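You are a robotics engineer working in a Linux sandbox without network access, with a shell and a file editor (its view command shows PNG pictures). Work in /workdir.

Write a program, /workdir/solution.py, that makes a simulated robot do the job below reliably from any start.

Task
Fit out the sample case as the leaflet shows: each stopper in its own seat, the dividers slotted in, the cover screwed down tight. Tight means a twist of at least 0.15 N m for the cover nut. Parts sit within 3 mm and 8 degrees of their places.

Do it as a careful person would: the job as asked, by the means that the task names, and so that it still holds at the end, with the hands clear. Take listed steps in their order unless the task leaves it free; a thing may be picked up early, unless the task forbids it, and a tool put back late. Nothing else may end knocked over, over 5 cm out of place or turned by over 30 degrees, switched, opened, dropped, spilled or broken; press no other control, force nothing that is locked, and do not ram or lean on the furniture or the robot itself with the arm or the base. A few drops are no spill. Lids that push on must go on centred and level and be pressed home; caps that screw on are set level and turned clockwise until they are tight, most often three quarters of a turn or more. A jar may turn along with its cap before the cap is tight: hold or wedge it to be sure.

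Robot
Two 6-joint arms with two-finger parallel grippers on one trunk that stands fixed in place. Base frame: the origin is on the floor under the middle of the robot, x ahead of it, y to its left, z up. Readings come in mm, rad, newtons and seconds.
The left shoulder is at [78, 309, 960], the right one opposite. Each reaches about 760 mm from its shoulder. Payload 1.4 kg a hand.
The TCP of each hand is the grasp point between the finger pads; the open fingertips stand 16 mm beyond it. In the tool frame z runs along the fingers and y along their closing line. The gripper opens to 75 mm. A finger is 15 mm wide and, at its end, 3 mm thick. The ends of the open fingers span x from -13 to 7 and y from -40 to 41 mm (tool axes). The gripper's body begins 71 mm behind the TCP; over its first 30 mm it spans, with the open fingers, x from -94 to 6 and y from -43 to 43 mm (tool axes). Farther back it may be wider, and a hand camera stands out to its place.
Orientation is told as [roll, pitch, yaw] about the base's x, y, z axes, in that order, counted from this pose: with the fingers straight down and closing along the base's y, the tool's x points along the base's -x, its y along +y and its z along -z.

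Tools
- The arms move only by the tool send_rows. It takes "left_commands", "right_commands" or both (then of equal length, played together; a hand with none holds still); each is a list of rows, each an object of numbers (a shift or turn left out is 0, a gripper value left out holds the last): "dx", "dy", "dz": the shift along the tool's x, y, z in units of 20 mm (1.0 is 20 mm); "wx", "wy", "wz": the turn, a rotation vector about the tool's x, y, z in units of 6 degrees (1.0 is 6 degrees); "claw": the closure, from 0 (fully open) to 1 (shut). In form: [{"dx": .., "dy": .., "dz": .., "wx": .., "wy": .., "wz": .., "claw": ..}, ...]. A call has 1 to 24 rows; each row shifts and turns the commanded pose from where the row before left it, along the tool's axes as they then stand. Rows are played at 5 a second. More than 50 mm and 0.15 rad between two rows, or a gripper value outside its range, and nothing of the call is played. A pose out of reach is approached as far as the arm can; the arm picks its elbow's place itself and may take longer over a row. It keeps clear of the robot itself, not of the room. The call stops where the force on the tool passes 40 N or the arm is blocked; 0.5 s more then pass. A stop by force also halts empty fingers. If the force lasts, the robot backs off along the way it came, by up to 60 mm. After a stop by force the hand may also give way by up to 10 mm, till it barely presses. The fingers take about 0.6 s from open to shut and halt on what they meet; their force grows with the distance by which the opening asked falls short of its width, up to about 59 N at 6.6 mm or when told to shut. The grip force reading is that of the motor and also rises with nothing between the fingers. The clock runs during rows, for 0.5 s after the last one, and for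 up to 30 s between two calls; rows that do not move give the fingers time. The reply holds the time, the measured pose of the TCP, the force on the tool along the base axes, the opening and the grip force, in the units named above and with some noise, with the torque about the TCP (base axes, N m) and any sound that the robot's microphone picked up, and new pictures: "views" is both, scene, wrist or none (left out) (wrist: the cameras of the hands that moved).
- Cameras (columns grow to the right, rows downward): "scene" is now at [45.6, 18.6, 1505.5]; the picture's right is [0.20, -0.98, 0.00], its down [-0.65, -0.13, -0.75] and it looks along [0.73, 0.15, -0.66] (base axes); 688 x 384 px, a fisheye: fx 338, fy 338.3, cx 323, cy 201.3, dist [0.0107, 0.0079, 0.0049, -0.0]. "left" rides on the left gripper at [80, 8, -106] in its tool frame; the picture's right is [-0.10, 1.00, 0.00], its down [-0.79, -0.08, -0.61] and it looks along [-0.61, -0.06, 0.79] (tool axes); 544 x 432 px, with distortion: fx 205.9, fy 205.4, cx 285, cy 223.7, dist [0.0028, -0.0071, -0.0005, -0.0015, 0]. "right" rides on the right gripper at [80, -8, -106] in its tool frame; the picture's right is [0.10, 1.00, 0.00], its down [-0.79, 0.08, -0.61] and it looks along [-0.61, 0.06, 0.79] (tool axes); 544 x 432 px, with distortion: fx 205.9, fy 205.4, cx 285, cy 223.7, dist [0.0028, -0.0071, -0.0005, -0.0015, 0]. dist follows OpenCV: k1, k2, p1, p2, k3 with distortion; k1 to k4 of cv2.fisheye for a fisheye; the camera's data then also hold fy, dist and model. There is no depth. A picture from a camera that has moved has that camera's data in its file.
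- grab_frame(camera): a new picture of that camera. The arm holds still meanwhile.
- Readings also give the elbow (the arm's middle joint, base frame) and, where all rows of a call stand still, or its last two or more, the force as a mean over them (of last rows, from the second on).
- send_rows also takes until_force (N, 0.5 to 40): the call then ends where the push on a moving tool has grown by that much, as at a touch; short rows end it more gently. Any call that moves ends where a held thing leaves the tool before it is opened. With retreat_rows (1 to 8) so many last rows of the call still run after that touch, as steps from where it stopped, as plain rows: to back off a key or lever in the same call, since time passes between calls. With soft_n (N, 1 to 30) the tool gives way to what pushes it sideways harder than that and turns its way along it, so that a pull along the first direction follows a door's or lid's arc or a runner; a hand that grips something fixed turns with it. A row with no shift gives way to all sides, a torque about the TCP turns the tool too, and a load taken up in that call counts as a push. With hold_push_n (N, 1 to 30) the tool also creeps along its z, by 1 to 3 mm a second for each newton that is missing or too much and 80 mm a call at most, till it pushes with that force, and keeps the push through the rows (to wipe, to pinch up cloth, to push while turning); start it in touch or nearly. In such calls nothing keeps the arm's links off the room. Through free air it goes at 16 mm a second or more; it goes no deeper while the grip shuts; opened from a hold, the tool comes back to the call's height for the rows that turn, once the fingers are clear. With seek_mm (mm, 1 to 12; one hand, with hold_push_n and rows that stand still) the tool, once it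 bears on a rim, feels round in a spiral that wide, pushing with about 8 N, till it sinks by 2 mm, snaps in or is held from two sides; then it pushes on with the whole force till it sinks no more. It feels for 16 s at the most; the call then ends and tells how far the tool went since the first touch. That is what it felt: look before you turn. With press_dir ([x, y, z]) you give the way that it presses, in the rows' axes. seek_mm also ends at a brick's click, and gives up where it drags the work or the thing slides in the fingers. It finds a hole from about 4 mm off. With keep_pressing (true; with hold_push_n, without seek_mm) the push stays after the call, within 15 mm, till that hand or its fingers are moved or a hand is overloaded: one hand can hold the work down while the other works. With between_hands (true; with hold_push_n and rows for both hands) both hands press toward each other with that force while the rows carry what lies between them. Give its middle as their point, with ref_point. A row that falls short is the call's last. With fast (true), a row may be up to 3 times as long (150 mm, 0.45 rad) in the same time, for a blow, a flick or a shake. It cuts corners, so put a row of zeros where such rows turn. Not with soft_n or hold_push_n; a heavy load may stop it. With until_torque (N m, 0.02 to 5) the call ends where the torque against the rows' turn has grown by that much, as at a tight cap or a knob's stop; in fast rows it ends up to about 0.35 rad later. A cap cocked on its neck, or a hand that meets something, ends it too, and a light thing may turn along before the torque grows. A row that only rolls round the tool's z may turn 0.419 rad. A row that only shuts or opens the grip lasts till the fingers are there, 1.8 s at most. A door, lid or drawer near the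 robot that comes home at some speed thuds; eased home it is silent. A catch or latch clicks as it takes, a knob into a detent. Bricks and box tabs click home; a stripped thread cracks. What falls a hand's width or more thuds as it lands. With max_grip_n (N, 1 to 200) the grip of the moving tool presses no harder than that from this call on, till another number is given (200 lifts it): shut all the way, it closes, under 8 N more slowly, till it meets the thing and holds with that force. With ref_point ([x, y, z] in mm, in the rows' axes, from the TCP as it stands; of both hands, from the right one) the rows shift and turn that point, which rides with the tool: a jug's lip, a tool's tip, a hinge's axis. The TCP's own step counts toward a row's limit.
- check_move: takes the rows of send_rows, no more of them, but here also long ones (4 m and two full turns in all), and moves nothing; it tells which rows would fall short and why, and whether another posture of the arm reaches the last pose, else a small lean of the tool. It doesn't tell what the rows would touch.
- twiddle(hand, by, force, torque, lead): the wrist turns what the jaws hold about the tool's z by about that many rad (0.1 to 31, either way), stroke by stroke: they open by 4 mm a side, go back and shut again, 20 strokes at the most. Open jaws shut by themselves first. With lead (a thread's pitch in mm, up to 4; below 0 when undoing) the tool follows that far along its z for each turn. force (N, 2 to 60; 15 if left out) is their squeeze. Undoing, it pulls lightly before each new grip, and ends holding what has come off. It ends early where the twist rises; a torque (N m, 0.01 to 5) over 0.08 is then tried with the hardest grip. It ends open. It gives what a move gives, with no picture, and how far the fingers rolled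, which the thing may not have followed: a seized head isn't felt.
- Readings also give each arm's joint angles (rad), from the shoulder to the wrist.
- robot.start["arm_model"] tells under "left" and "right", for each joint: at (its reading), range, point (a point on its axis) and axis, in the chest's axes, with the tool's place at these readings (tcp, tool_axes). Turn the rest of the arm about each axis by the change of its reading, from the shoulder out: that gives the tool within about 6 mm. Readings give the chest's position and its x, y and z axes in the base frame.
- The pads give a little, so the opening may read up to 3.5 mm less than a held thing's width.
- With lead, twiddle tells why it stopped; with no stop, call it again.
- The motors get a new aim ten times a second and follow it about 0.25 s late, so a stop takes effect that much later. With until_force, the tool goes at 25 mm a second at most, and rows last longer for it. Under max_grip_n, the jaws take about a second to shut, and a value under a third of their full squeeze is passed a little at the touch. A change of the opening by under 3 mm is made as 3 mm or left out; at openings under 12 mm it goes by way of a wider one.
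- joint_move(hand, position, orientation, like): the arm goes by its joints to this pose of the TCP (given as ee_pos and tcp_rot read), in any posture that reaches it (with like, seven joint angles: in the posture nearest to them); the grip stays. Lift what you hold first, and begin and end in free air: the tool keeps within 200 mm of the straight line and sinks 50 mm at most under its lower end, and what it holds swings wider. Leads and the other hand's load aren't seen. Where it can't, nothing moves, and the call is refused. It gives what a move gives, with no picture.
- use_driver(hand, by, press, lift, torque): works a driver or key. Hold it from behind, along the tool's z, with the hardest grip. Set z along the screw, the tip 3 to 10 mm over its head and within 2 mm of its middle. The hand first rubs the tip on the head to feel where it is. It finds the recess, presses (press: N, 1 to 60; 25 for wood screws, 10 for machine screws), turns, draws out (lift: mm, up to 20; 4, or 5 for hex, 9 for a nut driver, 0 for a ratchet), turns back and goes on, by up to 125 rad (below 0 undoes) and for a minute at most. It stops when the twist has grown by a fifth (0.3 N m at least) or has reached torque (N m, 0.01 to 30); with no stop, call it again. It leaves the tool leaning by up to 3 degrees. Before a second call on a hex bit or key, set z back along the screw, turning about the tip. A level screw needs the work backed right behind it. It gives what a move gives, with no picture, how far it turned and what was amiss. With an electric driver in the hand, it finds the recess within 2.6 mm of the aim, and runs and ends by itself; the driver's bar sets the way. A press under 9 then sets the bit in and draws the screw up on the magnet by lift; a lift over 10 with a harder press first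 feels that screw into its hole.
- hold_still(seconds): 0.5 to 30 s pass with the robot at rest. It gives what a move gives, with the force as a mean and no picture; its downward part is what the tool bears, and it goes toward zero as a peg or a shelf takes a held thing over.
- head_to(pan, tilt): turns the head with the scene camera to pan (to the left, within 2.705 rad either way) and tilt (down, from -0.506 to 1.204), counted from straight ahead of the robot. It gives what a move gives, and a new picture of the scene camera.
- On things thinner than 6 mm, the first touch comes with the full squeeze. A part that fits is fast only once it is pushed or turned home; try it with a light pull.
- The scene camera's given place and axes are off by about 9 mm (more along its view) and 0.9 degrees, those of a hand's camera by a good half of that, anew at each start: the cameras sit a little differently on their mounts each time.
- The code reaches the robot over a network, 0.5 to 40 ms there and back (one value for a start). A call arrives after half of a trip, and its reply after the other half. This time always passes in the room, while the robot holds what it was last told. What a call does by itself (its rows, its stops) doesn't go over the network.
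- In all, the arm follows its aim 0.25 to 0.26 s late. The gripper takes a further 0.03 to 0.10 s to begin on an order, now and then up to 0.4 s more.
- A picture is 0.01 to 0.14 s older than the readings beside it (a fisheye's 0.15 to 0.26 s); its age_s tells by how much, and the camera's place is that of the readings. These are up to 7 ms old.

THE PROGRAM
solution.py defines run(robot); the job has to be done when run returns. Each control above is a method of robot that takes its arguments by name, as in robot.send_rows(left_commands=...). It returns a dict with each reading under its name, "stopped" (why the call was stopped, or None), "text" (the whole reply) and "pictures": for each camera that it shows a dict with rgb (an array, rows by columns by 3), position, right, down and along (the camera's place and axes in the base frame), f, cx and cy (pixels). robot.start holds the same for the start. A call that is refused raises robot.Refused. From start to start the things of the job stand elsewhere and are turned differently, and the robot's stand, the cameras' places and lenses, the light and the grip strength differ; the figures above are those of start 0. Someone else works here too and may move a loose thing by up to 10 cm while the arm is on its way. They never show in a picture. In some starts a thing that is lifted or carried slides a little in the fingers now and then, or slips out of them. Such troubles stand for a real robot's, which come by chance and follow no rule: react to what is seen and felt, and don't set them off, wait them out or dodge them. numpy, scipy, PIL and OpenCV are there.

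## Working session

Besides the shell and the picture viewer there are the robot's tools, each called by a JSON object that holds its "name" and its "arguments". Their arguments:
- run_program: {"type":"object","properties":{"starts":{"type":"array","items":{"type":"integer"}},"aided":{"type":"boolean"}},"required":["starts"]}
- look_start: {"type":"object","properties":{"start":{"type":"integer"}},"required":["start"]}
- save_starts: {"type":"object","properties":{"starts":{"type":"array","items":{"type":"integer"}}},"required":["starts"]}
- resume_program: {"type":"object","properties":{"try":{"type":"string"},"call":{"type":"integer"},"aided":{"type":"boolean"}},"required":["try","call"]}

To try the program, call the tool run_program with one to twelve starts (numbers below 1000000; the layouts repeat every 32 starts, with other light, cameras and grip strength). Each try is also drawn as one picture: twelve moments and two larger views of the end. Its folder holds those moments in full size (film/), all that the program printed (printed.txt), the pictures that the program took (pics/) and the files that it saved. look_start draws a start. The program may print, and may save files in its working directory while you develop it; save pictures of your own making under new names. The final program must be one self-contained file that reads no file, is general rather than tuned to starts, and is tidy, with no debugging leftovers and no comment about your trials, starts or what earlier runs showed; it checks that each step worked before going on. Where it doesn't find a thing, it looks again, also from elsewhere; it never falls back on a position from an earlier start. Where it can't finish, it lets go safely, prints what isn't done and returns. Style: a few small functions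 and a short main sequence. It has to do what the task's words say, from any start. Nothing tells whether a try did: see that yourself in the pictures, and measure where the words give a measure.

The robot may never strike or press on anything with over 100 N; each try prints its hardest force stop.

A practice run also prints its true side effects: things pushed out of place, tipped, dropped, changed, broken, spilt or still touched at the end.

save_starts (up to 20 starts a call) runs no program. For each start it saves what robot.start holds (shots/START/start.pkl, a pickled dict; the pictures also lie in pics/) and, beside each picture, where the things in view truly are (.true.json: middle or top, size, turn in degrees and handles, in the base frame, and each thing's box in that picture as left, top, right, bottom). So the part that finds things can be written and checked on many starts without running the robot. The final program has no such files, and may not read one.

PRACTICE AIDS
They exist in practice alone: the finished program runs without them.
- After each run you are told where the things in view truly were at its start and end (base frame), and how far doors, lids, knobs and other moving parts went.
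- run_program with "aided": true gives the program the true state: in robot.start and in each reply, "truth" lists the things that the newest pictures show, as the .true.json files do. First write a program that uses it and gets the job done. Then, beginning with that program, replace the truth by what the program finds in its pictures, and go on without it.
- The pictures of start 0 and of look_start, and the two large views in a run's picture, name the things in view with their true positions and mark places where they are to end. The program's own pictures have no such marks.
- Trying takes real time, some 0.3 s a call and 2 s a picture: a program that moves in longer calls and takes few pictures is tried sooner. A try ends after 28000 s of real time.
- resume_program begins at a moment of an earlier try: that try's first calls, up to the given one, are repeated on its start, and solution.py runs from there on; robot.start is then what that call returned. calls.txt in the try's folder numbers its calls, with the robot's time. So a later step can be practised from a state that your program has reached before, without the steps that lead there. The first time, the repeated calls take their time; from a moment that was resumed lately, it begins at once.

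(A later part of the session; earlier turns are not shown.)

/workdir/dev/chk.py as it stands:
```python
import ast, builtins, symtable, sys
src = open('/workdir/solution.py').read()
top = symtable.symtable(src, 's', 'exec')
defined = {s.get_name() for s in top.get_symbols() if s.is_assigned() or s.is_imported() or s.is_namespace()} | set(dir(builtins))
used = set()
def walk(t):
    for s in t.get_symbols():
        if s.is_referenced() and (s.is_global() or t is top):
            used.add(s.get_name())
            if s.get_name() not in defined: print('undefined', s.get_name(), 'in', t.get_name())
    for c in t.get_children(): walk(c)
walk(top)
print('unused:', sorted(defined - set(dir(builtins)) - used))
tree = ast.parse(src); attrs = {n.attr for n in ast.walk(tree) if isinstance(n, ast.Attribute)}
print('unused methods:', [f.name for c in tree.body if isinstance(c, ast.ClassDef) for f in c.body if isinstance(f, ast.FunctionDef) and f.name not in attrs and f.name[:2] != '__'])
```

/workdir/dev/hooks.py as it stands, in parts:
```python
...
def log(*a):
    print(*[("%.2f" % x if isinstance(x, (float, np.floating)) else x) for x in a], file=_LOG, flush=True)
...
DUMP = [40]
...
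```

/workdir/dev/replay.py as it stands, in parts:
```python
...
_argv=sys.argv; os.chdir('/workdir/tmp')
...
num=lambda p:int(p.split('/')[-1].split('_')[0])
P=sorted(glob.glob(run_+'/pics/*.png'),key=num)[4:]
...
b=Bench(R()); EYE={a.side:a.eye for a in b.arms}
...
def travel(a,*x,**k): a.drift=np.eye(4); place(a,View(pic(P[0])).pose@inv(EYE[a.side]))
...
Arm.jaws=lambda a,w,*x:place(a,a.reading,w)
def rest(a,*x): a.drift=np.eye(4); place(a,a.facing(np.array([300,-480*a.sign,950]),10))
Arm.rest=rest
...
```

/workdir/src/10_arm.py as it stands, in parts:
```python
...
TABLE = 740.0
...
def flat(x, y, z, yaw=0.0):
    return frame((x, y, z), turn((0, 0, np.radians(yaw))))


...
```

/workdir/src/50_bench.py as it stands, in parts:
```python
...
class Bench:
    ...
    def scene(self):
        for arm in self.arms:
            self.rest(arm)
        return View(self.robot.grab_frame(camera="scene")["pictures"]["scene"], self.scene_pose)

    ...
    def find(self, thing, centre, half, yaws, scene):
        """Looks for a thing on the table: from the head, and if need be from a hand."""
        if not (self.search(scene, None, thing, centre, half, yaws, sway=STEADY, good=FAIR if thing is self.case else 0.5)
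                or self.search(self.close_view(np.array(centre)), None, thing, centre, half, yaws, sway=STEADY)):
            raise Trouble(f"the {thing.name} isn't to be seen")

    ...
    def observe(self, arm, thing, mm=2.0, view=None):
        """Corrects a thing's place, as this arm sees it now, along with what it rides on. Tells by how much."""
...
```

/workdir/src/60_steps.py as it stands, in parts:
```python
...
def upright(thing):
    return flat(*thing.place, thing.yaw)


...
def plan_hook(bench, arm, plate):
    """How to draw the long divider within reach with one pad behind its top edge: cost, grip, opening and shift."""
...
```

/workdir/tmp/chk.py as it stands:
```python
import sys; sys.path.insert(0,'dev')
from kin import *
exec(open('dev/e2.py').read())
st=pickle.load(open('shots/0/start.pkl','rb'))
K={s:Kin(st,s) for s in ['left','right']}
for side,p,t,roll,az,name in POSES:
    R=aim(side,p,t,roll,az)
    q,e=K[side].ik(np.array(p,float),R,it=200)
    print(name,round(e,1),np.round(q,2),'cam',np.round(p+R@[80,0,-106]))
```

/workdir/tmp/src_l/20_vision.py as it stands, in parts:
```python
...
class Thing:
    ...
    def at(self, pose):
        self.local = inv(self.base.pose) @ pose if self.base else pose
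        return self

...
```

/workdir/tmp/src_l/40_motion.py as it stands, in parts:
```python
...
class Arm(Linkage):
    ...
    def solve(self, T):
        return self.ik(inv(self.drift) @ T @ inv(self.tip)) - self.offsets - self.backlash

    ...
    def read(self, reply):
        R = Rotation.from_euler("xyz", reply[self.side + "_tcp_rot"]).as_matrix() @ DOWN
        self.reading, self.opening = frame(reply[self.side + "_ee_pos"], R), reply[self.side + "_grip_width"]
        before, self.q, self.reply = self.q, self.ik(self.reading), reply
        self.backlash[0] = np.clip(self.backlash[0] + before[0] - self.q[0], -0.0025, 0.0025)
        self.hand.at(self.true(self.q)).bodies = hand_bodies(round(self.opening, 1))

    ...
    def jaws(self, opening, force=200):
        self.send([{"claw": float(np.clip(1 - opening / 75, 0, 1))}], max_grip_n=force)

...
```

View /workdir/tmp/a.png

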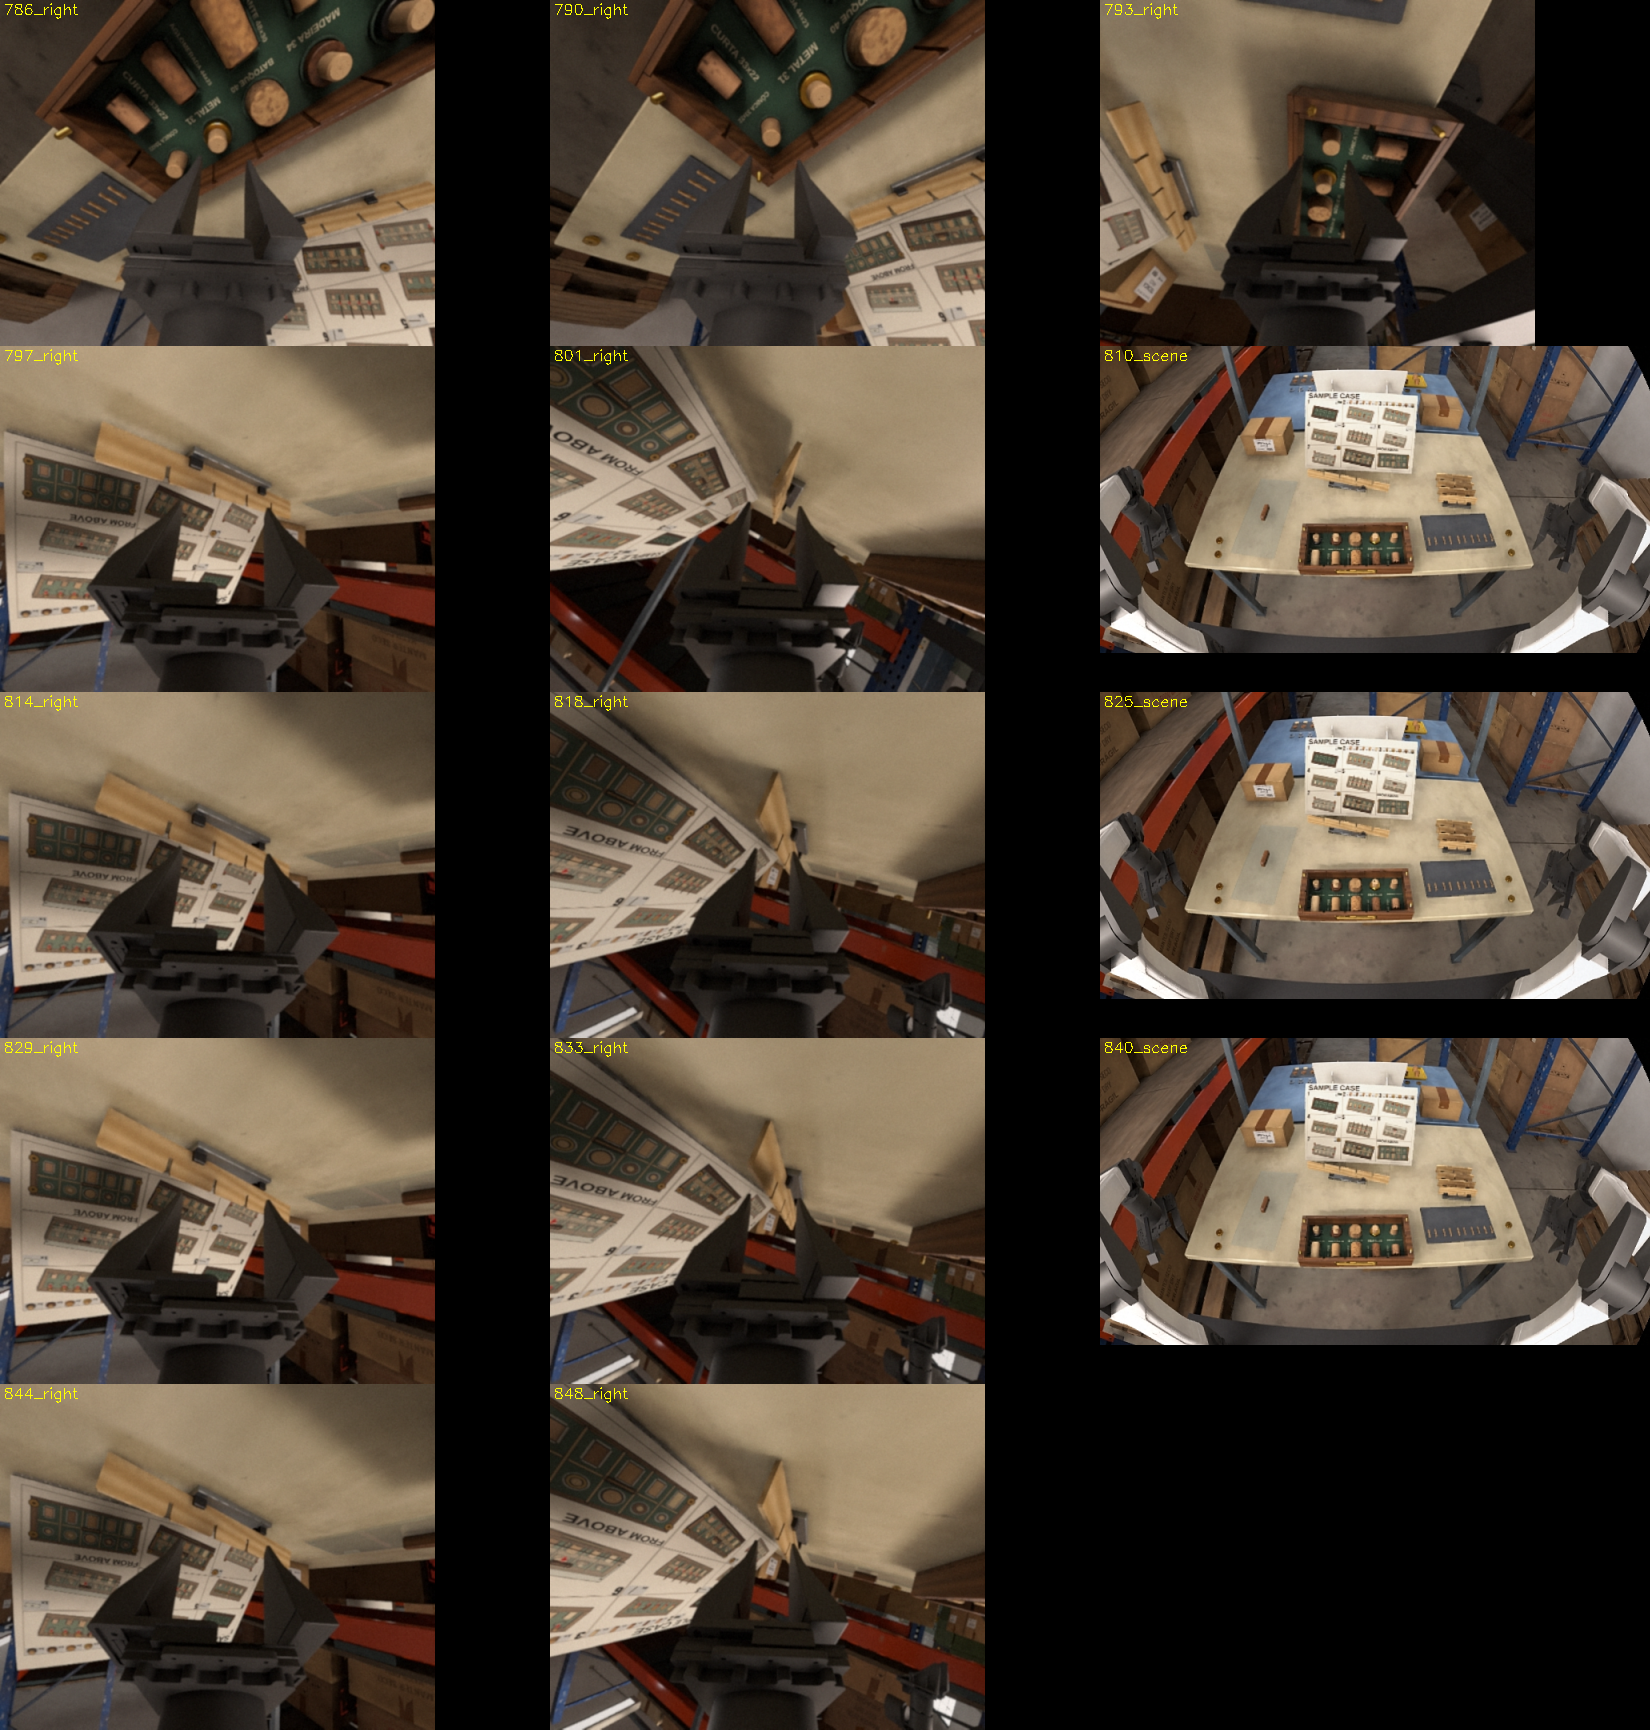

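{"name": "resume_program", "arguments": {"try": "064_start168", "call": 925}}

```text
start 168: the program ran to its end; ended at 1311 s after 60 calls; force stops 0; side effects: none; picture: runs/071_start168/film.png
truly, at the start (base frame, mm): sample case middle [569.0, -4.0, 770.0], turned -95.0 degrees; long wine cork middle [455.0, -382.0, 760.0], turned -91.0 degrees; natural wine cork middle [459.0, -229.0, 760.0], turned -91.0 degrees; fat sparkling cork middle [454.0, -433.0, 763.0], turned -91.0 degrees; dark granule cork middle [458.0, -280.0, 759.0], turned -91.0 degrees; short wine cork middle [456.0, -331.0, 759.0], turned -91.0 degrees; plastic-top stopper middle [528.0, -333.0, 764.0], turned -91.0 degrees; wood-top stopper middle [526.0, -435.0, 765.0], turned -91.0 degrees; jar bung middle [531.0, -231.0, 760.0], turned -91.0 degrees; metal-top stopper middle [530.0, -282.0, 764.0], turned -91.0 degrees; tapered flask cork middle [527.0, -384.0, 764.0], turned -91.0 degrees; long divider middle [743.0, 31.0, 766.0], turned -99.0 degrees; short divider middle [658.0, -331.0, 766.0], turned -77.0 degrees; short divider middle [693.0, -323.0, 766.0], turned -77.0 degrees; short divider middle [728.0, -314.0, 766.0], turned -77.0 degrees; short divider middle [763.0, -306.0, 766.0], turned -77.0 degrees
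truly, at the end (base frame, mm): sample case middle [445.0, 9.0, 770.0], turned -85.0 degrees; long wine cork middle [400.0, 127.0, 761.0], turned -85.0 degrees; natural wine cork middle [404.0, 65.0, 760.0], turned -85.0 degrees; fat sparkling cork middle [409.0, 8.0, 763.0], turned -86.0 degrees; dark granule cork middle [416.0, -55.0, 760.0], turned -85.0 degrees; short wine cork middle [420.0, -114.0, 759.0], turned -85.0 degrees; plastic-top stopper middle [470.0, 132.0, 764.0], turned -55.0 degrees; wood-top stopper middle [476.0, 72.0, 766.0], turned -65.0 degrees; jar bung middle [480.0, 12.0, 760.0], turned -84.0 degrees; metal-top stopper middle [485.0, -48.0, 764.0], turned -85.0 degrees; tapered flask cork middle [490.0, -108.0, 764.0], turned -85.0 degrees; long divider middle [445.0, 9.0, 766.0], turned -85.0 degrees; short divider middle [668.0, -357.0, 766.0], turned -37.0 degrees; short divider middle [595.0, -57.0, 742.0], turned 101.0 degrees; short divider middle [443.0, 39.0, 766.0], turned 5.0 degrees; short divider middle [438.0, 99.0, 766.0], turned 5.0 degrees
```

{"name": "save_starts", "arguments": {"starts": [201]}}

```text
shots/201: start.pkl, pics/000_scene.true.json, pics/000_right.true.json, pics/000_left.true.json
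```

```bash
cd /workdir && export OMP_NUM_THREADS=1 && grep -E "again|^case|crept" runs/071_start168/log.txt; cat > dev/rp2.py <<'EOF'
exec(open('/workdir/dev/replay.py').read())
SAVE[0]=True; DUMP[0]=0; _N[0]=0
a=b.right; plate=b.long_divider; b.case.at(flat(435,0,TABLE))
print('survey',plate.base.place,plate.base.yaw)
for n in map(int,_argv[3:]):
    p=[p for p in A if num(p)==n][0]; P[:]=[p]
    if 'scene' in p:
        b.find(b.long_rack,b.long_rack.place,130,b.long_rack.yaw+np.arange(-45,46,5),b.scene()); print(n,'scene',plate.base.place,plate.base.yaw); continue
    a=b.right if 'right' in p else b.left
    travel(a); w=75 if n in (797,814,829,844,871,883) else hook[2]; a.jaws(w); k=_N[0]
    try: r='%.1f'%b.observe(a,plate,6 if w==75 else 2)
    except Trouble as e: r='LOST'
    print(n,'f%d-%d'%(k+1,_N[0]),r,plate.base.place,'%.1f'%plate.base.yaw,'match %.2f %.2f'%(plate.match,plate.base.match),'q',a.q,flush=True)
    if w==75: hook=plan_hook(b,a,plate); print('   hook',hook[2],a.solve(upright(plate)@hook[1]))
    else: print('   goal',a.solve(upright(plate)@hook[1]))
EOF
python dev/rp2.py 064_start201 201 797 801 810 814 818 825 829 833 840 844 848 871; grep "fit" tmp/log.txt | tail -60 | awk '{printf "%s%s ", $1, $(NF-1)}'
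```

```text
  again case [456.13   3.13 740.  ] 4.48
crept True
case [432.7   -0.09 740.  ] 3.01 left [ 0.  0. -1.] [437.12  -0.41 736.14]
  again case [432.92   0.05 740.  ] 3.47Traceback (most recent call last):
  File "/workdir/dev/rp2.py", line 1, in <module>
    exec(open('/workdir/dev/replay.py').read())
    ~~~~^^^^^^^^^^^^^^^^^^^^^^^^^^^^^^^^^^^^^^^
  File "<string>", line 25, in <module>
  File "<string>", line 1148, in survey
  File "<string>", line 907, in scene
  File "<string>", line 903, in rest
TypeError: rest() got an unexpected keyword argument 'laden'
```

```bash
cd /workdir && export OMP_NUM_THREADS=1 && sed -i 's/def rest(a,\*x):/def rest(a,*x,**k):/' dev/replay.py && python dev/rp2.py 064_start201 201 797 801 810 814 818 825 829 833 840 844 848 871; grep "fit" tmp/log.txt | tail -50 | awk '{printf "%s%s ", $1, $(NF-1)}'
```

```text
[array([  6.5 ,   2.81,  10.83,  48.4 ,   6.83, -12.  ]), array([  4.09,  -0.83,  16.69,  52.4 ,  26.29, -37.07])] [563.79   3.27 740.  ] -5.6656039105333305
{797: 747, 801: 751, 810: 760, 814: 764, 818: 768, 825: 775, 829: 779, 833: 783, 840: 790, 844: 794, 848: 798, 871: 821}
survey [713.6   38.31 740.  ] -8.026175740877994
797 f1-2 13.4 [726.95  39.97 740.  ] -7.9 match 0.88 0.93 q [0.45 1.2  0.67 0.42 1.53 0.03]
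   hook 42 [ 0.23  1.4   0.55  0.38  0.89 -1.07]
801 f3-12 21.7 [730.85  60.14 740.  ] -6.6 match 0.61 0.83 q [ 0.23  1.38  0.51  0.41  0.91 -1.07]
   goal [ 0.25  1.56  0.22  0.55  0.89 -1.07]
810 scene [717.14  38.69 740.  ] -14.526122556208204
814 f19-28 20.5 [737.46  36.5  740.  ] -19.7 match 0.61 0.13 q [0.46 1.19 0.74 0.37 1.55 0.05]
   hook 30 [ 0.26  1.39  0.53  0.4   1.02 -0.72]
818 f29-38 11.0 [729.54  43.18 740.  ] -12.3 match 0.56 0.26 q [ 0.26  1.33  0.57  0.39  1.04 -0.71]
   goal [ 0.24  1.53  0.22  0.64  0.92 -0.85]
825 scene [716.43  38.62 740.  ] -14.84983329311988
829 f45-54 21.9 [739.57  42.4  740.  ] -18.9 match 0.60 0.39 q [0.46 1.2  0.68 0.41 1.55 0.05]
   hook 42 [ 0.26  1.38  0.56  0.39  1.01 -0.72]
833 f55-64 27.1 [736.8   68.24 740.  ] -8.8 match 0.44 0.39 q [ 0.26  1.33  0.58  0.38  1.02 -0.72]
   goal [ 0.26  1.54  0.22  0.66  0.9  -0.88]
840 scene [716.25  38.71 740.  ] -14.930120284301962
844 f71-80 23.3 [740.12  42.08 740.  ] -18.9 match 0.60 0.26 q [0.46 1.19 0.7  0.4  1.55 0.05]
   hook 42 [ 0.26  1.38  0.55  0.39  1.01 -0.72]
848 f81-90 9.6 [732.74  48.63 740.  ] -12.4 match 0.59 0.34 q [ 0.26  1.35  0.53  0.41  1.02 -0.72]
   goal [ 0.24  1.54  0.22  0.63  0.93 -0.84]
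871 f91-100 LOST [716.39  44.9  740.  ] -45.1 match 0.26 0.27 q [0.5  1.19 0.72 0.3  1.53 0.03]
   hook 30 [ 0.45  1.19  0.82  0.44  1.5  -0.28]
[051]0.19 [052]0.43 [053]0.46 [054]0.47 [055]0.29 [056]0.30 [057]0.26 [058]0.36 [059]0.27 [060]0.37 [061]0.19 [062]0.42 [063]0.41 [064]0.44 [065]0.64 [066]0.69 [067]0.30 [068]0.68 [069]0.30 [070]0.66 [071]0.44 [072]0.38 [073]0.39 [074]0.42 [075]0.20 [076]0.22 [077]0.21 [078]0.41 [079]0.41 [080]0.43 [081]0.25 [082]0.48 [083]0.44 [084]0.43 [085]0.30 [086]0.33 [087]0.22 [088]0.45 [089]0.45 [090]0.47 [091]0.13 [092]0.13 [093]0.05 [094]0.10 [095]0.09 [096]0.23 [097]0.09 [098]0.26 [099]0.29 [100]0.36 
```

```bash
cd /workdir && grep "fit" tmp/log.txt | tail -100 | head -30 | awk '{printf "%s%s ", $1, $(NF-1)}'; python - <<'EOF'
import cv2,numpy as np
ims=[]
for n,box in [(2,None),(3,1),(4,1),(12,1),(28,None),(30,1)]:
    im=cv2.imread('/workdir/tmp/f%03d.jpg'%n)
    im=im[380:680,330:730] if box else im[330:720,340:860]
    im=cv2.resize(im,(640,480)); cv2.putText(im,str(n),(3,14),0,0.5,(0,255,255),1); ims.append(im)
cv2.imwrite('/workdir/tmp/a.png',np.vstack([np.hstack(ims[i:i+2]) for i in (0,2,4)]))
import glob,re
rows=[];tot=0
for f in sorted(glob.glob('/workdir/runs/0[456]*/log.txt')):
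    L=open(f).read().split('\n'); tag=''
    for i,l in enumerate(L):
        if l and not l.startswith(' '): tag=l[:12]
        if 'nudge' in l and 'poise' in L[i-1] and 'poise' in L[i+1]:
            v=np.array(re.findall(r'-?\d+\.\d*',l),float); tot+=1
            if len(v)==12 and np.abs(v[:3]).max()>90: rows.append('%s %d>%d h%s>%s'%(tag,v[2],v[8],L[i-1].split()[-1],L[i+1].split()[-1]))
print(tot,len(rows),' | '.join(rows))
EOF
```

```text
[001]0.86 [002]0.88 [003]0.24 [004]0.46 [005]0.53 [006]0.58 [007]0.49 [008]0.52 [009]0.25 [010]0.51 [011]0.54 [012]0.60 [013]0.69 [014]0.66 [015]0.33 [016]0.64 [017]0.25 [018]0.58 [019]0.42 [020]0.44 [021]0.40 [022]0.43 [023]0.20 [024]0.19 [025]0.19 [026]0.42 [027]0.43 [028]0.41 [029]0.25 [030]0.18 23001 272 plastic-top  -105>-113 h1.2>17.0 | try 887.20 231>62 h145.2>127.7 | try 887.20 168>-2 h127.7>128.7 | try 887.20 171>0 h128.7>128.7 | try 887.20 171>0 h128.7>128.7 | try 887.20 171>0 h128.7>128.7 | try 887.20 171>0 h128.7>128.7 | try 887.20 171>0 h128.7>128.7 | try 887.20 171>0 h128.7>128.7 | try 887.20 171>0 h128.7>128.7 | try 887.20 171>0 h128.7>128.7 | try 887.20 171>0 h128.7>128.7 | try 887.20 171>0 h128.7>128.7 | try 887.20 171>0 h128.7>128.7 | try 887.20 171>0 h128.7>128.7 | try 887.20 171>0 h128.7>128.7 | try 887.20 170>0 h128.5>128.5 | try 887.20 170>0 h128.5>128.5 | try 887.20 170>0 h128.5>128.5 | try 887.20 170>0 h128.5>128.5 | try 887.20 170>0 h128.5>128.5 | try 887.20 170>0 h128.5>128.5 | try 887.20 170>0 h128.5>128.5 | try 887.20 170>0 h128.5>128.5 | try 887.20 170>0 h128.5>128.5 | try 887.20 170>0 h128.5>128.5 | try 887.20 170>0 h128.5>128.5 | try 887.20 170>0 h128.5>128.5 | try 887.20 170>0 h128.5>128.5 | try 887.20 170>0 h128.5>128.5 | try 887.20 170>0 h128.5>128.5 | try 887.20 171>0 h128.4>128.4 | try 887.20 171>0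 h128.4>128.4 | try 887.20 171>0 h128.4>128.4 | try 887.20 171>0 h128.4>128.4 | try 887.20 171>0 h128.4>128.4 | try 887.20 171>0 h128.4>128.4 | try 887.20 171>0 h128.4>128.4 | try 887.20 171>0 h128.4>128.4 | try 887.20 171>0 h128.4>128.4 | try 887.20 171>0 h128.4>128.4 | try 887.20 171>0 h128.4>128.4 | try 887.20 171>0 h128.4>128.4 | try 887.20 171>0 h128.4>128.4 | try 887.20 171>0 h128.4>128.4 | try 887.20 171>0 h128.4>128.4 | try 887.20 172>0 h128.4>128.4 | try 887.20 172>0 h128.4>128.4 | try 887.20 172>0 h128.4>128.4 | try 887.20 172>0 h128.4>128.4 | try 887.20 172>0 h128.4>128.4 | try 887.20 172>0 h128.4>128.4 | try 887.20 172>0 h128.4>128.4 | try 887.20 172>0 h128.4>128.4 | try 887.20 172>0 h128.4>128.4 | try 887.20 172>0 h128.4>128.4 | try 887.20 172>0 h128.4>128.4 | try 887.20 172>0 h128.4>128.4 | try 887.20 172>0 h128.4>128.4 | try 887.20 172>0 h128.4>128.4 | try 887.20 172>0 h128.4>128.4 | try 1058.70 226>72 h99.0>78.8 | try 1058.70 153>-1 h78.8>80.0 | try 1058.70 154>0 h80.0>80.0 | try 1058.70 154>0 h80.0>80.0 | try 1058.70 154>0 h80.0>80.0 | try 1058.70 154>0 h80.0>80.0 | try 1058.70 154>0 h80.0>80.0 | try 1058.70 154>0 h80.0>80.0 | try 1058.70 154>0 h80.0>80.0 | try 1058.70 154>0 h80.0>80.0 | try 1058.70 154>0 h80.0>80.0 | try 1058.70 154>0 h80.0>80.0 | try 1058.70 154>0 h80.0>80.0 | try 1058.70 154>0 h80.0>80.0 | try 1058.70 154>0 h80.0>80.0 | try 1058.70 151>0 h78.4>78.4 | try 1058.70 151>0 h78.4>78.4 | try 1058.70 151>0 h78.4>78.4 | try 1058.70 151>0 h78.4>78.4 | try 1058.70 151>0 h78.4>78.4 | try 1058.70 151>0 h78.4>78.4 | try 1058.70 151>0 h78.4>78.4 | try 1058.70 151>0 h78.4>78.4 | try 1058.70 151>0 h78.4>78.4 | try 1058.70 151>0 h78.4>78.4 | try 1058.70 151>0 h78.4>78.4 | try 1058.70 151>0 h78.4>78.4 | try 1058.70 151>0 h78.4>78.4 | try 1058.70 151>0 h78.4>78.4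 | try 1058.70 151>0 h78.4>78.4 | try 1058.70 187>0 h76.0>76.0 | try 1058.70 187>0 h76.0>76.0 | try 1058.70 187>0 h76.0>76.0 | try 1058.70 187>0 h76.0>76.0 | try 1058.70 187>0 h76.0>76.0 | try 1058.70 187>0 h76.0>76.0 | try 1058.70 187>0 h76.0>76.0 | try 1058.70 187>0 h76.0>76.0 | try 1058.70 187>0 h76.0>76.0 | try 1058.70 187>0 h76.0>76.0 | try 1058.70 187>0 h76.0>76.0 | try 1058.70 187>0 h76.0>76.0 | try 1058.70 187>0 h76.0>76.0 | try 1058.70 187>0 h76.0>76.0 | try 1058.70 187>0 h76.0>76.0 | try 1058.70 187>0 h76.1>76.1 | try 1058.70 187>0 h76.1>76.1 | try 1058.70 187>0 h76.1>76.1 | try 1058.70 187>0 h76.1>76.1 | try 1058.70 187>0 h76.1>76.1 | try 1058.70 187>0 h76.1>76.1 | try 1058.70 187>0 h76.1>76.1 | try 1058.70 187>0 h76.1>76.1 | try 1058.70 187>0 h76.1>76.1 | try 1058.70 187>0 h76.1>76.1 | try 1058.70 187>0 h76.1>76.1 | try 1058.70 187>0 h76.1>76.1 | try 1058.70 187>0 h76.1>76.1 | try 1058.70 187>0 h76.1>76.1 | try 1058.70 187>0 h76.1>76.1 | short wine c 121>113 h17.8>18.4 | short wine c 99>79 h17.9>18.2 | plastic-top  186>201 h10.1>3.5 | metal-top st -158>-140 h8.5>5.1 | jar bung lef 114>117 h17.7>18.8 | jar bung lef 93>106 h17.7>19.0 | jar bung lef 94>113 h17.7>19.1 | jar bung lef 107>92 h17.9>18.9 | plastic-top  93>79 h21.8>21.2 | plastic-top  96>76 h17.1>17.8 | straighten r -116>-131 h-0.2>-0.7 | jar bung lef -140>-137 h15.0>6.8 | tapered flas 114>122 h9.9>5.2 | long wine co 408>409 h12.2>1.6 | rake right [ 0>-21 h43.7>43.7 | straighten r -196>-155 h-4.2>-6.9 | try 1180.30 -136>-145 h17.7>15.2 | fork 6 [ 730 241>246 h29.5>14.7 | short divide 279>253 h16.1>12.8 | short divide -111>-161 h-3.7>14.7 | loose right  146>159 h4.1>2.1 | STEP turn_ba 380>378 h21.3>13.0 | loose right  145>144 h7.5>5.3 | SAVED pk244  222>225 h6.5>-3.3 | SAVED tr219  -164>-170 h7.7>4.5 |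 plastic-top  128>131 h2.6>1.3 | fork 38 [ 71 -110>-107 h24.1>22.9 | wood-top sto -171>-173 h5.3>7.0 | wood-top sto -106>-62 h1.4>10.3 | fork 26 [ 68 -317>-250 h21.3>-16.8 | try 1033.20 100>106 h7.9>11.2 | fork 32 [ 72 101>92 h27.0>21.1 | STEP turn_ba -125>-128 h20.7>17.2 | nut right 19 321>319 h3.9>5.2 | plastic-top  -106>-109 h7.1>15.4 | wood-top sto -117>-110 h6.0>8.3 | metal-top st -156>-146 h13.6>4.5 | metal-top st -146>-157 h4.6>5.9 | wood-top sto -651>-689 h3.1>4.8 | jar bung rig 97>107 h7.6>5.0 | jar bung rig 150>148 h9.0>5.5 | jar bung rig -156>-160 h4.2>8.4 | tapered flas 207>209 h9.8>4.9 | long wine co 357>360 h10.6>1.2 | STEP turn_ba 373>380 h24.2>13.7 | fork 0 [ 685 -143>-189 h27.6>27.2 | plastic-top  -93>-115 h11.9>8.5 | fork 14 [ 68 -323>-144 h27.3>-10.3 | plastic-top  -149>-150 h1.9>12.5 | STEP turn_ba -93>-93 h18.5>22.1 | nut left 195 124>124 h9.6>6.3 | SAVED tr204  -242>-248 h5.3>4.3 | straighten l 180>163 h6.0>3.7 | straighten l 172>156 h7.1>3.2 | straighten l 199>176 h11.2>2.9 | straighten l 145>144 h3.7>-0.0 | SAVED tr245  283>289 h2.9>1.7 | SAVED tr172  94>72 h4.0>4.2 | SAVED tr172  92>110 h8.1>5.7 | SAVED tr172  -532>-398 h5.9>-10.6 | SAVED tr172  -133>28 h-10.6>-10.9 | SAVED tr172  -162>14 h-10.9>-10.9 | SAVED tr172  -176>-35 h-10.9>-10.8 | SAVED tr172  -141>5 h-10.8>-10.7 | SAVED tr172  -146>16 h-10.7>-10.8 | SAVED tr172  -162>-28 h-10.8>-10.2 | SAVED tr172  -134>-11 h-10.2>-10.9 | SAVED tr172  -122>61 h-10.9>-10.7 | SAVED tr172  -183>-36 h-10.7>-10.5 | SAVED tr172  -147>-1 h-10.5>-10.4 | SAVED tr172  -145>-17 h-10.4>-10.4 | SAVED tr172  -128>42 h-10.4>-10.9 | SAVED tr172  -171>-41 h-10.9>-10.6 | SAVED tr172  -129>6 h-10.6>-10.7 | SAVED tr172  362>396 h-8.2>2.6 | SAVED tr172  293>292 h7.1>2.9 | nut left 328 106>120 h4.6>11.5 | straighten l 102>93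 h3.2>1.7 | straighten l 105>99 h3.6>1.7 | nut left 300 118>122 h2.3>1.5 | straighten r 100>92 h3.6>3.5 | straighten r 123>114 h3.4>3.4 | plastic-top  -110>-130 h4.8>7.1 | jar bung rig 149>137 h-1.3>-5.9 | jar bung rig 142>141 h6.9>-4.0 | plastic-top  135>136 h15.7>1.9 | straighten r 131>135 h2.0>0.4 | straighten r 117>107 h2.9>2.7 | straighten l 106>68 h28.2>33.1 | straighten l 122>106 h16.3>21.6 | straighten l 107>97 h10.9>16.7 | straighten l 101>100 h5.4>3.3 | straighten l 316>327 h7.3>4.7 | straighten r 97>73 h32.0>35.4 | straighten r 98>68 h32.3>35.6 | straighten r 116>105 h29.2>34.2 | straighten r 132>129 h29.2>34.9 | straighten r 117>79 h30.2>34.7 | straighten r 117>84 h27.4>32.6 | plastic-top  -125>-127 h1.4>11.6 | straighten l 101>83 h3.6>3.4 | straighten l 121>101 h3.1>3.5 | long wine co 460>480 h9.2>2.5 | straighten r -96>-95 h0.8>3.9 | STEP start_n 112>85 h1.3>1.0 | TROUBLE the  -317>-308 h4.4>7.6 | TROUBLE the  -163>-86 h-2.5>1.9 | TROUBLE the  -132>-66 h5.2>-0.5 | TROUBLE the  -190>-116 h1.7>-1.4 | TROUBLE the  -186>-114 h-0.7>1.2 | STEP start_n 127>142 h2.6>-3.0 | STEP start_n -101>-101 h12.7>6.4 | STEP start_n 90>87 h11.4>5.1 | STEP start_n 126>122 h8.8>6.4 | STEP start_n -122>-91 h4.5>1.8 | STEP start_n -118>-98 h-0.2>8.3 | STEP start_n -101>-112 h4.6>6.5 | STEP start_n -120>-86 h2.0>3.0 | STEP start_n -111>-65 h2.2>6.3 | STEP start_n -111>-129 h1.0>7.0 | STEP start_n -150>-131 h-2.4>8.7 | STEP start_n -142>-71 h-0.5>3.0 | STEP start_n -149>-137 h1.5>8.1 | STEP start_n -145>-98 h-1.1>1.8 | STEP start_n -158>-123 h0.1>8.6 | STEP start_n -160>-96 h-3.0>-2.8 | STEP start_n -165>-126 h-2.9>-2.7 | STEP start_n -164>-98 h-2.9>-2.8 | STEP start_n -284>-77 h-4.6>-6.3 | STEP start_n -288>-164 h-4.5>-6.7 | STEP start_n -241>-123 h-4.8>-7.0 | STEP start_n -226>-38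 h-4.4>-10.5 | STEP start_n -269>-58 h-0.5>-7.4 | STEP start_n -210>-28 h-7.4>-7.5 | STEP start_n -182>24 h-7.5>-7.4 | STEP start_n -206>17 h-7.4>-7.4 | STEP start_n -224>2 h-7.4>-7.4 | STEP start_n -227>-12 h-7.4>-7.5 | STEP start_n -215>-13 h-7.5>-7.5 | STEP start_n -201>3 h-7.5>-7.6 | STEP start_n -205>17 h-7.6>-7.6 | STEP start_n -223>-22 h-7.6>-7.5 | STEP start_n -201>12 h-7.5>-7.7 | STEP start_n -214>-52 h-7.7>-7.5 | STEP start_n -161>6 h-7.5>-7.5 | STEP start_n -167>2 h-7.5>-7.5 | STEP start_n -170>-25 h-7.5>-7.7 | try 1256.70 188>198 h17.2>2.0 | try 1258.30 166>174 h14.4>1.8 | try 1254.70 184>195 h13.4>1.7 | try 1252.50 178>195 h15.7>1.0
```

View /workdir/tmp/a.png

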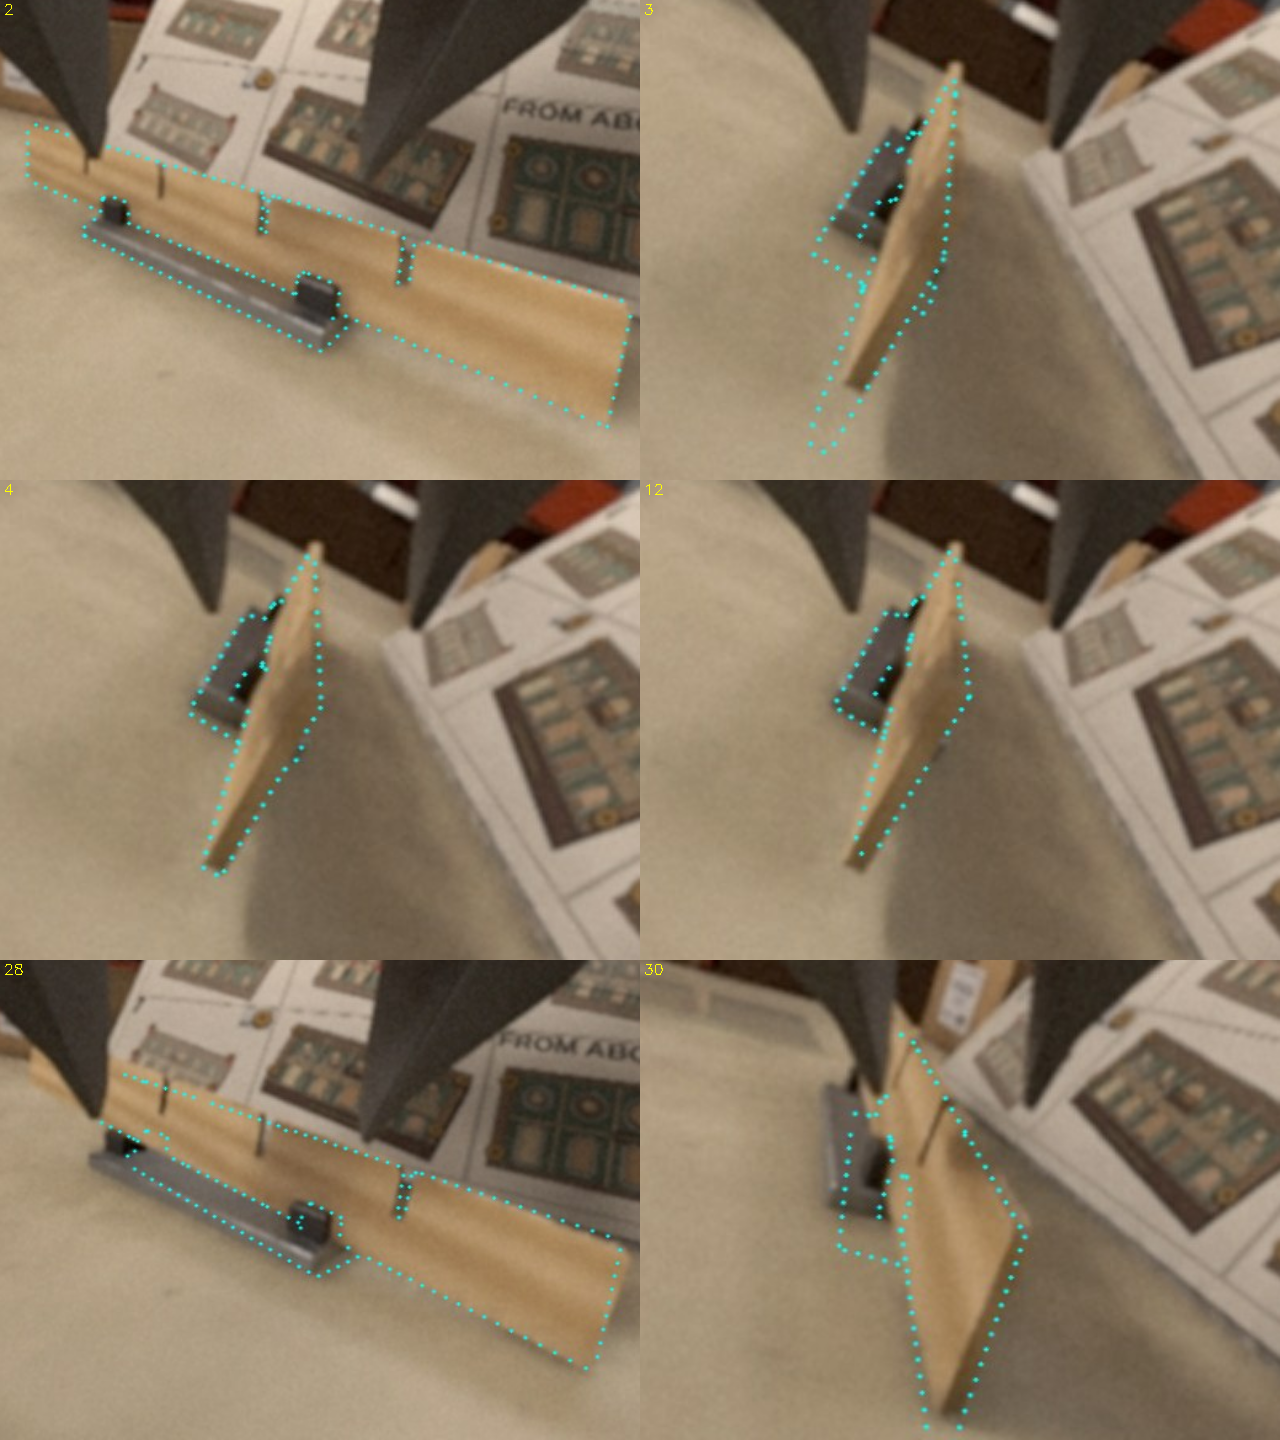

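```bash
cd /workdir && ls src dev && wc -l src/* && cat dev/final.sh dev/build.sh && cat dev/ed.py
```

```text
dev:
b1.py
b2.py
b3.py
b4.py
ba.py
base.py
build.sh
cal.py
chk.py
ck.py
crop.py
dv.py
e1.py
e2.py
e3.py
e4.py
e5.py
e6.py
e7.py
e8.py
ed.py
fake.py
final.sh
full.py
fuzz.py
hooks.py
k1.py
k2.py
kin.py
lay.py
lg.sh
lg2.sh
lg3.sh
lg4.sh
lg5.sh
lg6.sh
lg7.sh
m.py
mont.py
nutstat.py
odd.py
oddp.py
old_arm.py
p.py
post.py
r1.py
r2.py
r3.py
replay.py
rp2.py
s1.py
s2.py
tilt.py
unused.py
vis.py
x1.py
x10.py
x2.py
x3.py
x4.py
x5.py
x6.py
x7.py
x8.py
x9.py
x_cdrop.py
x_cock.py
x_cover.py
x_drop.py
x_level.py
x_mix.py
x_notch.py
x_pdrop.py
x_ring.py
x_start.py
zoom.py

src:
10_arm.py
20_vision.py
30_models.py
40_motion.py
50_bench.py
60_steps.py
   123 src/10_arm.py
   366 src/20_vision.py
   153 src/30_models.py
   206 src/40_motion.py
   322 src/50_bench.py
  1006 src/60_steps.py
  2176 total
#!/bin/bash
cd /workdir; cat src/*.py | grep -v '# DEV' > solution.py; python -c "import ast;ast.parse(open('solution.py').read())" && wc -l solution.py && python dev/chk.py
#!/bin/bash
# usage: dev/build.sh [dev files appended after the source]
cd /workdir; cat src/*.py "$@" > solution.py; python -c "import ast;ast.parse(open('solution.py').read())" && wc -l solution.py
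A, V, M, N, B, S, H = ['/workdir/' + p for p in ('src/10_arm.py', 'src/20_vision.py', 'src/30_models.py', 'src/40_motion.py', 'src/50_bench.py', 'src/60_steps.py', 'dev/hooks.py')]
def sub(path, old, new, count=1):
    s = open(path).read()
    assert old in s, (path, old[:70])
    assert count == 0 or s.count(old) == count, (s.count(old), old[:70])
    open(path, 'w').write(s.replace(old, new))
def span(path, first, after, new):
    s = open(path).read(); a = s.index(first); b = s.index(after, a + 1) if after else len(s)
    open(path, 'w').write(s[:a] + new + s[b:])
```

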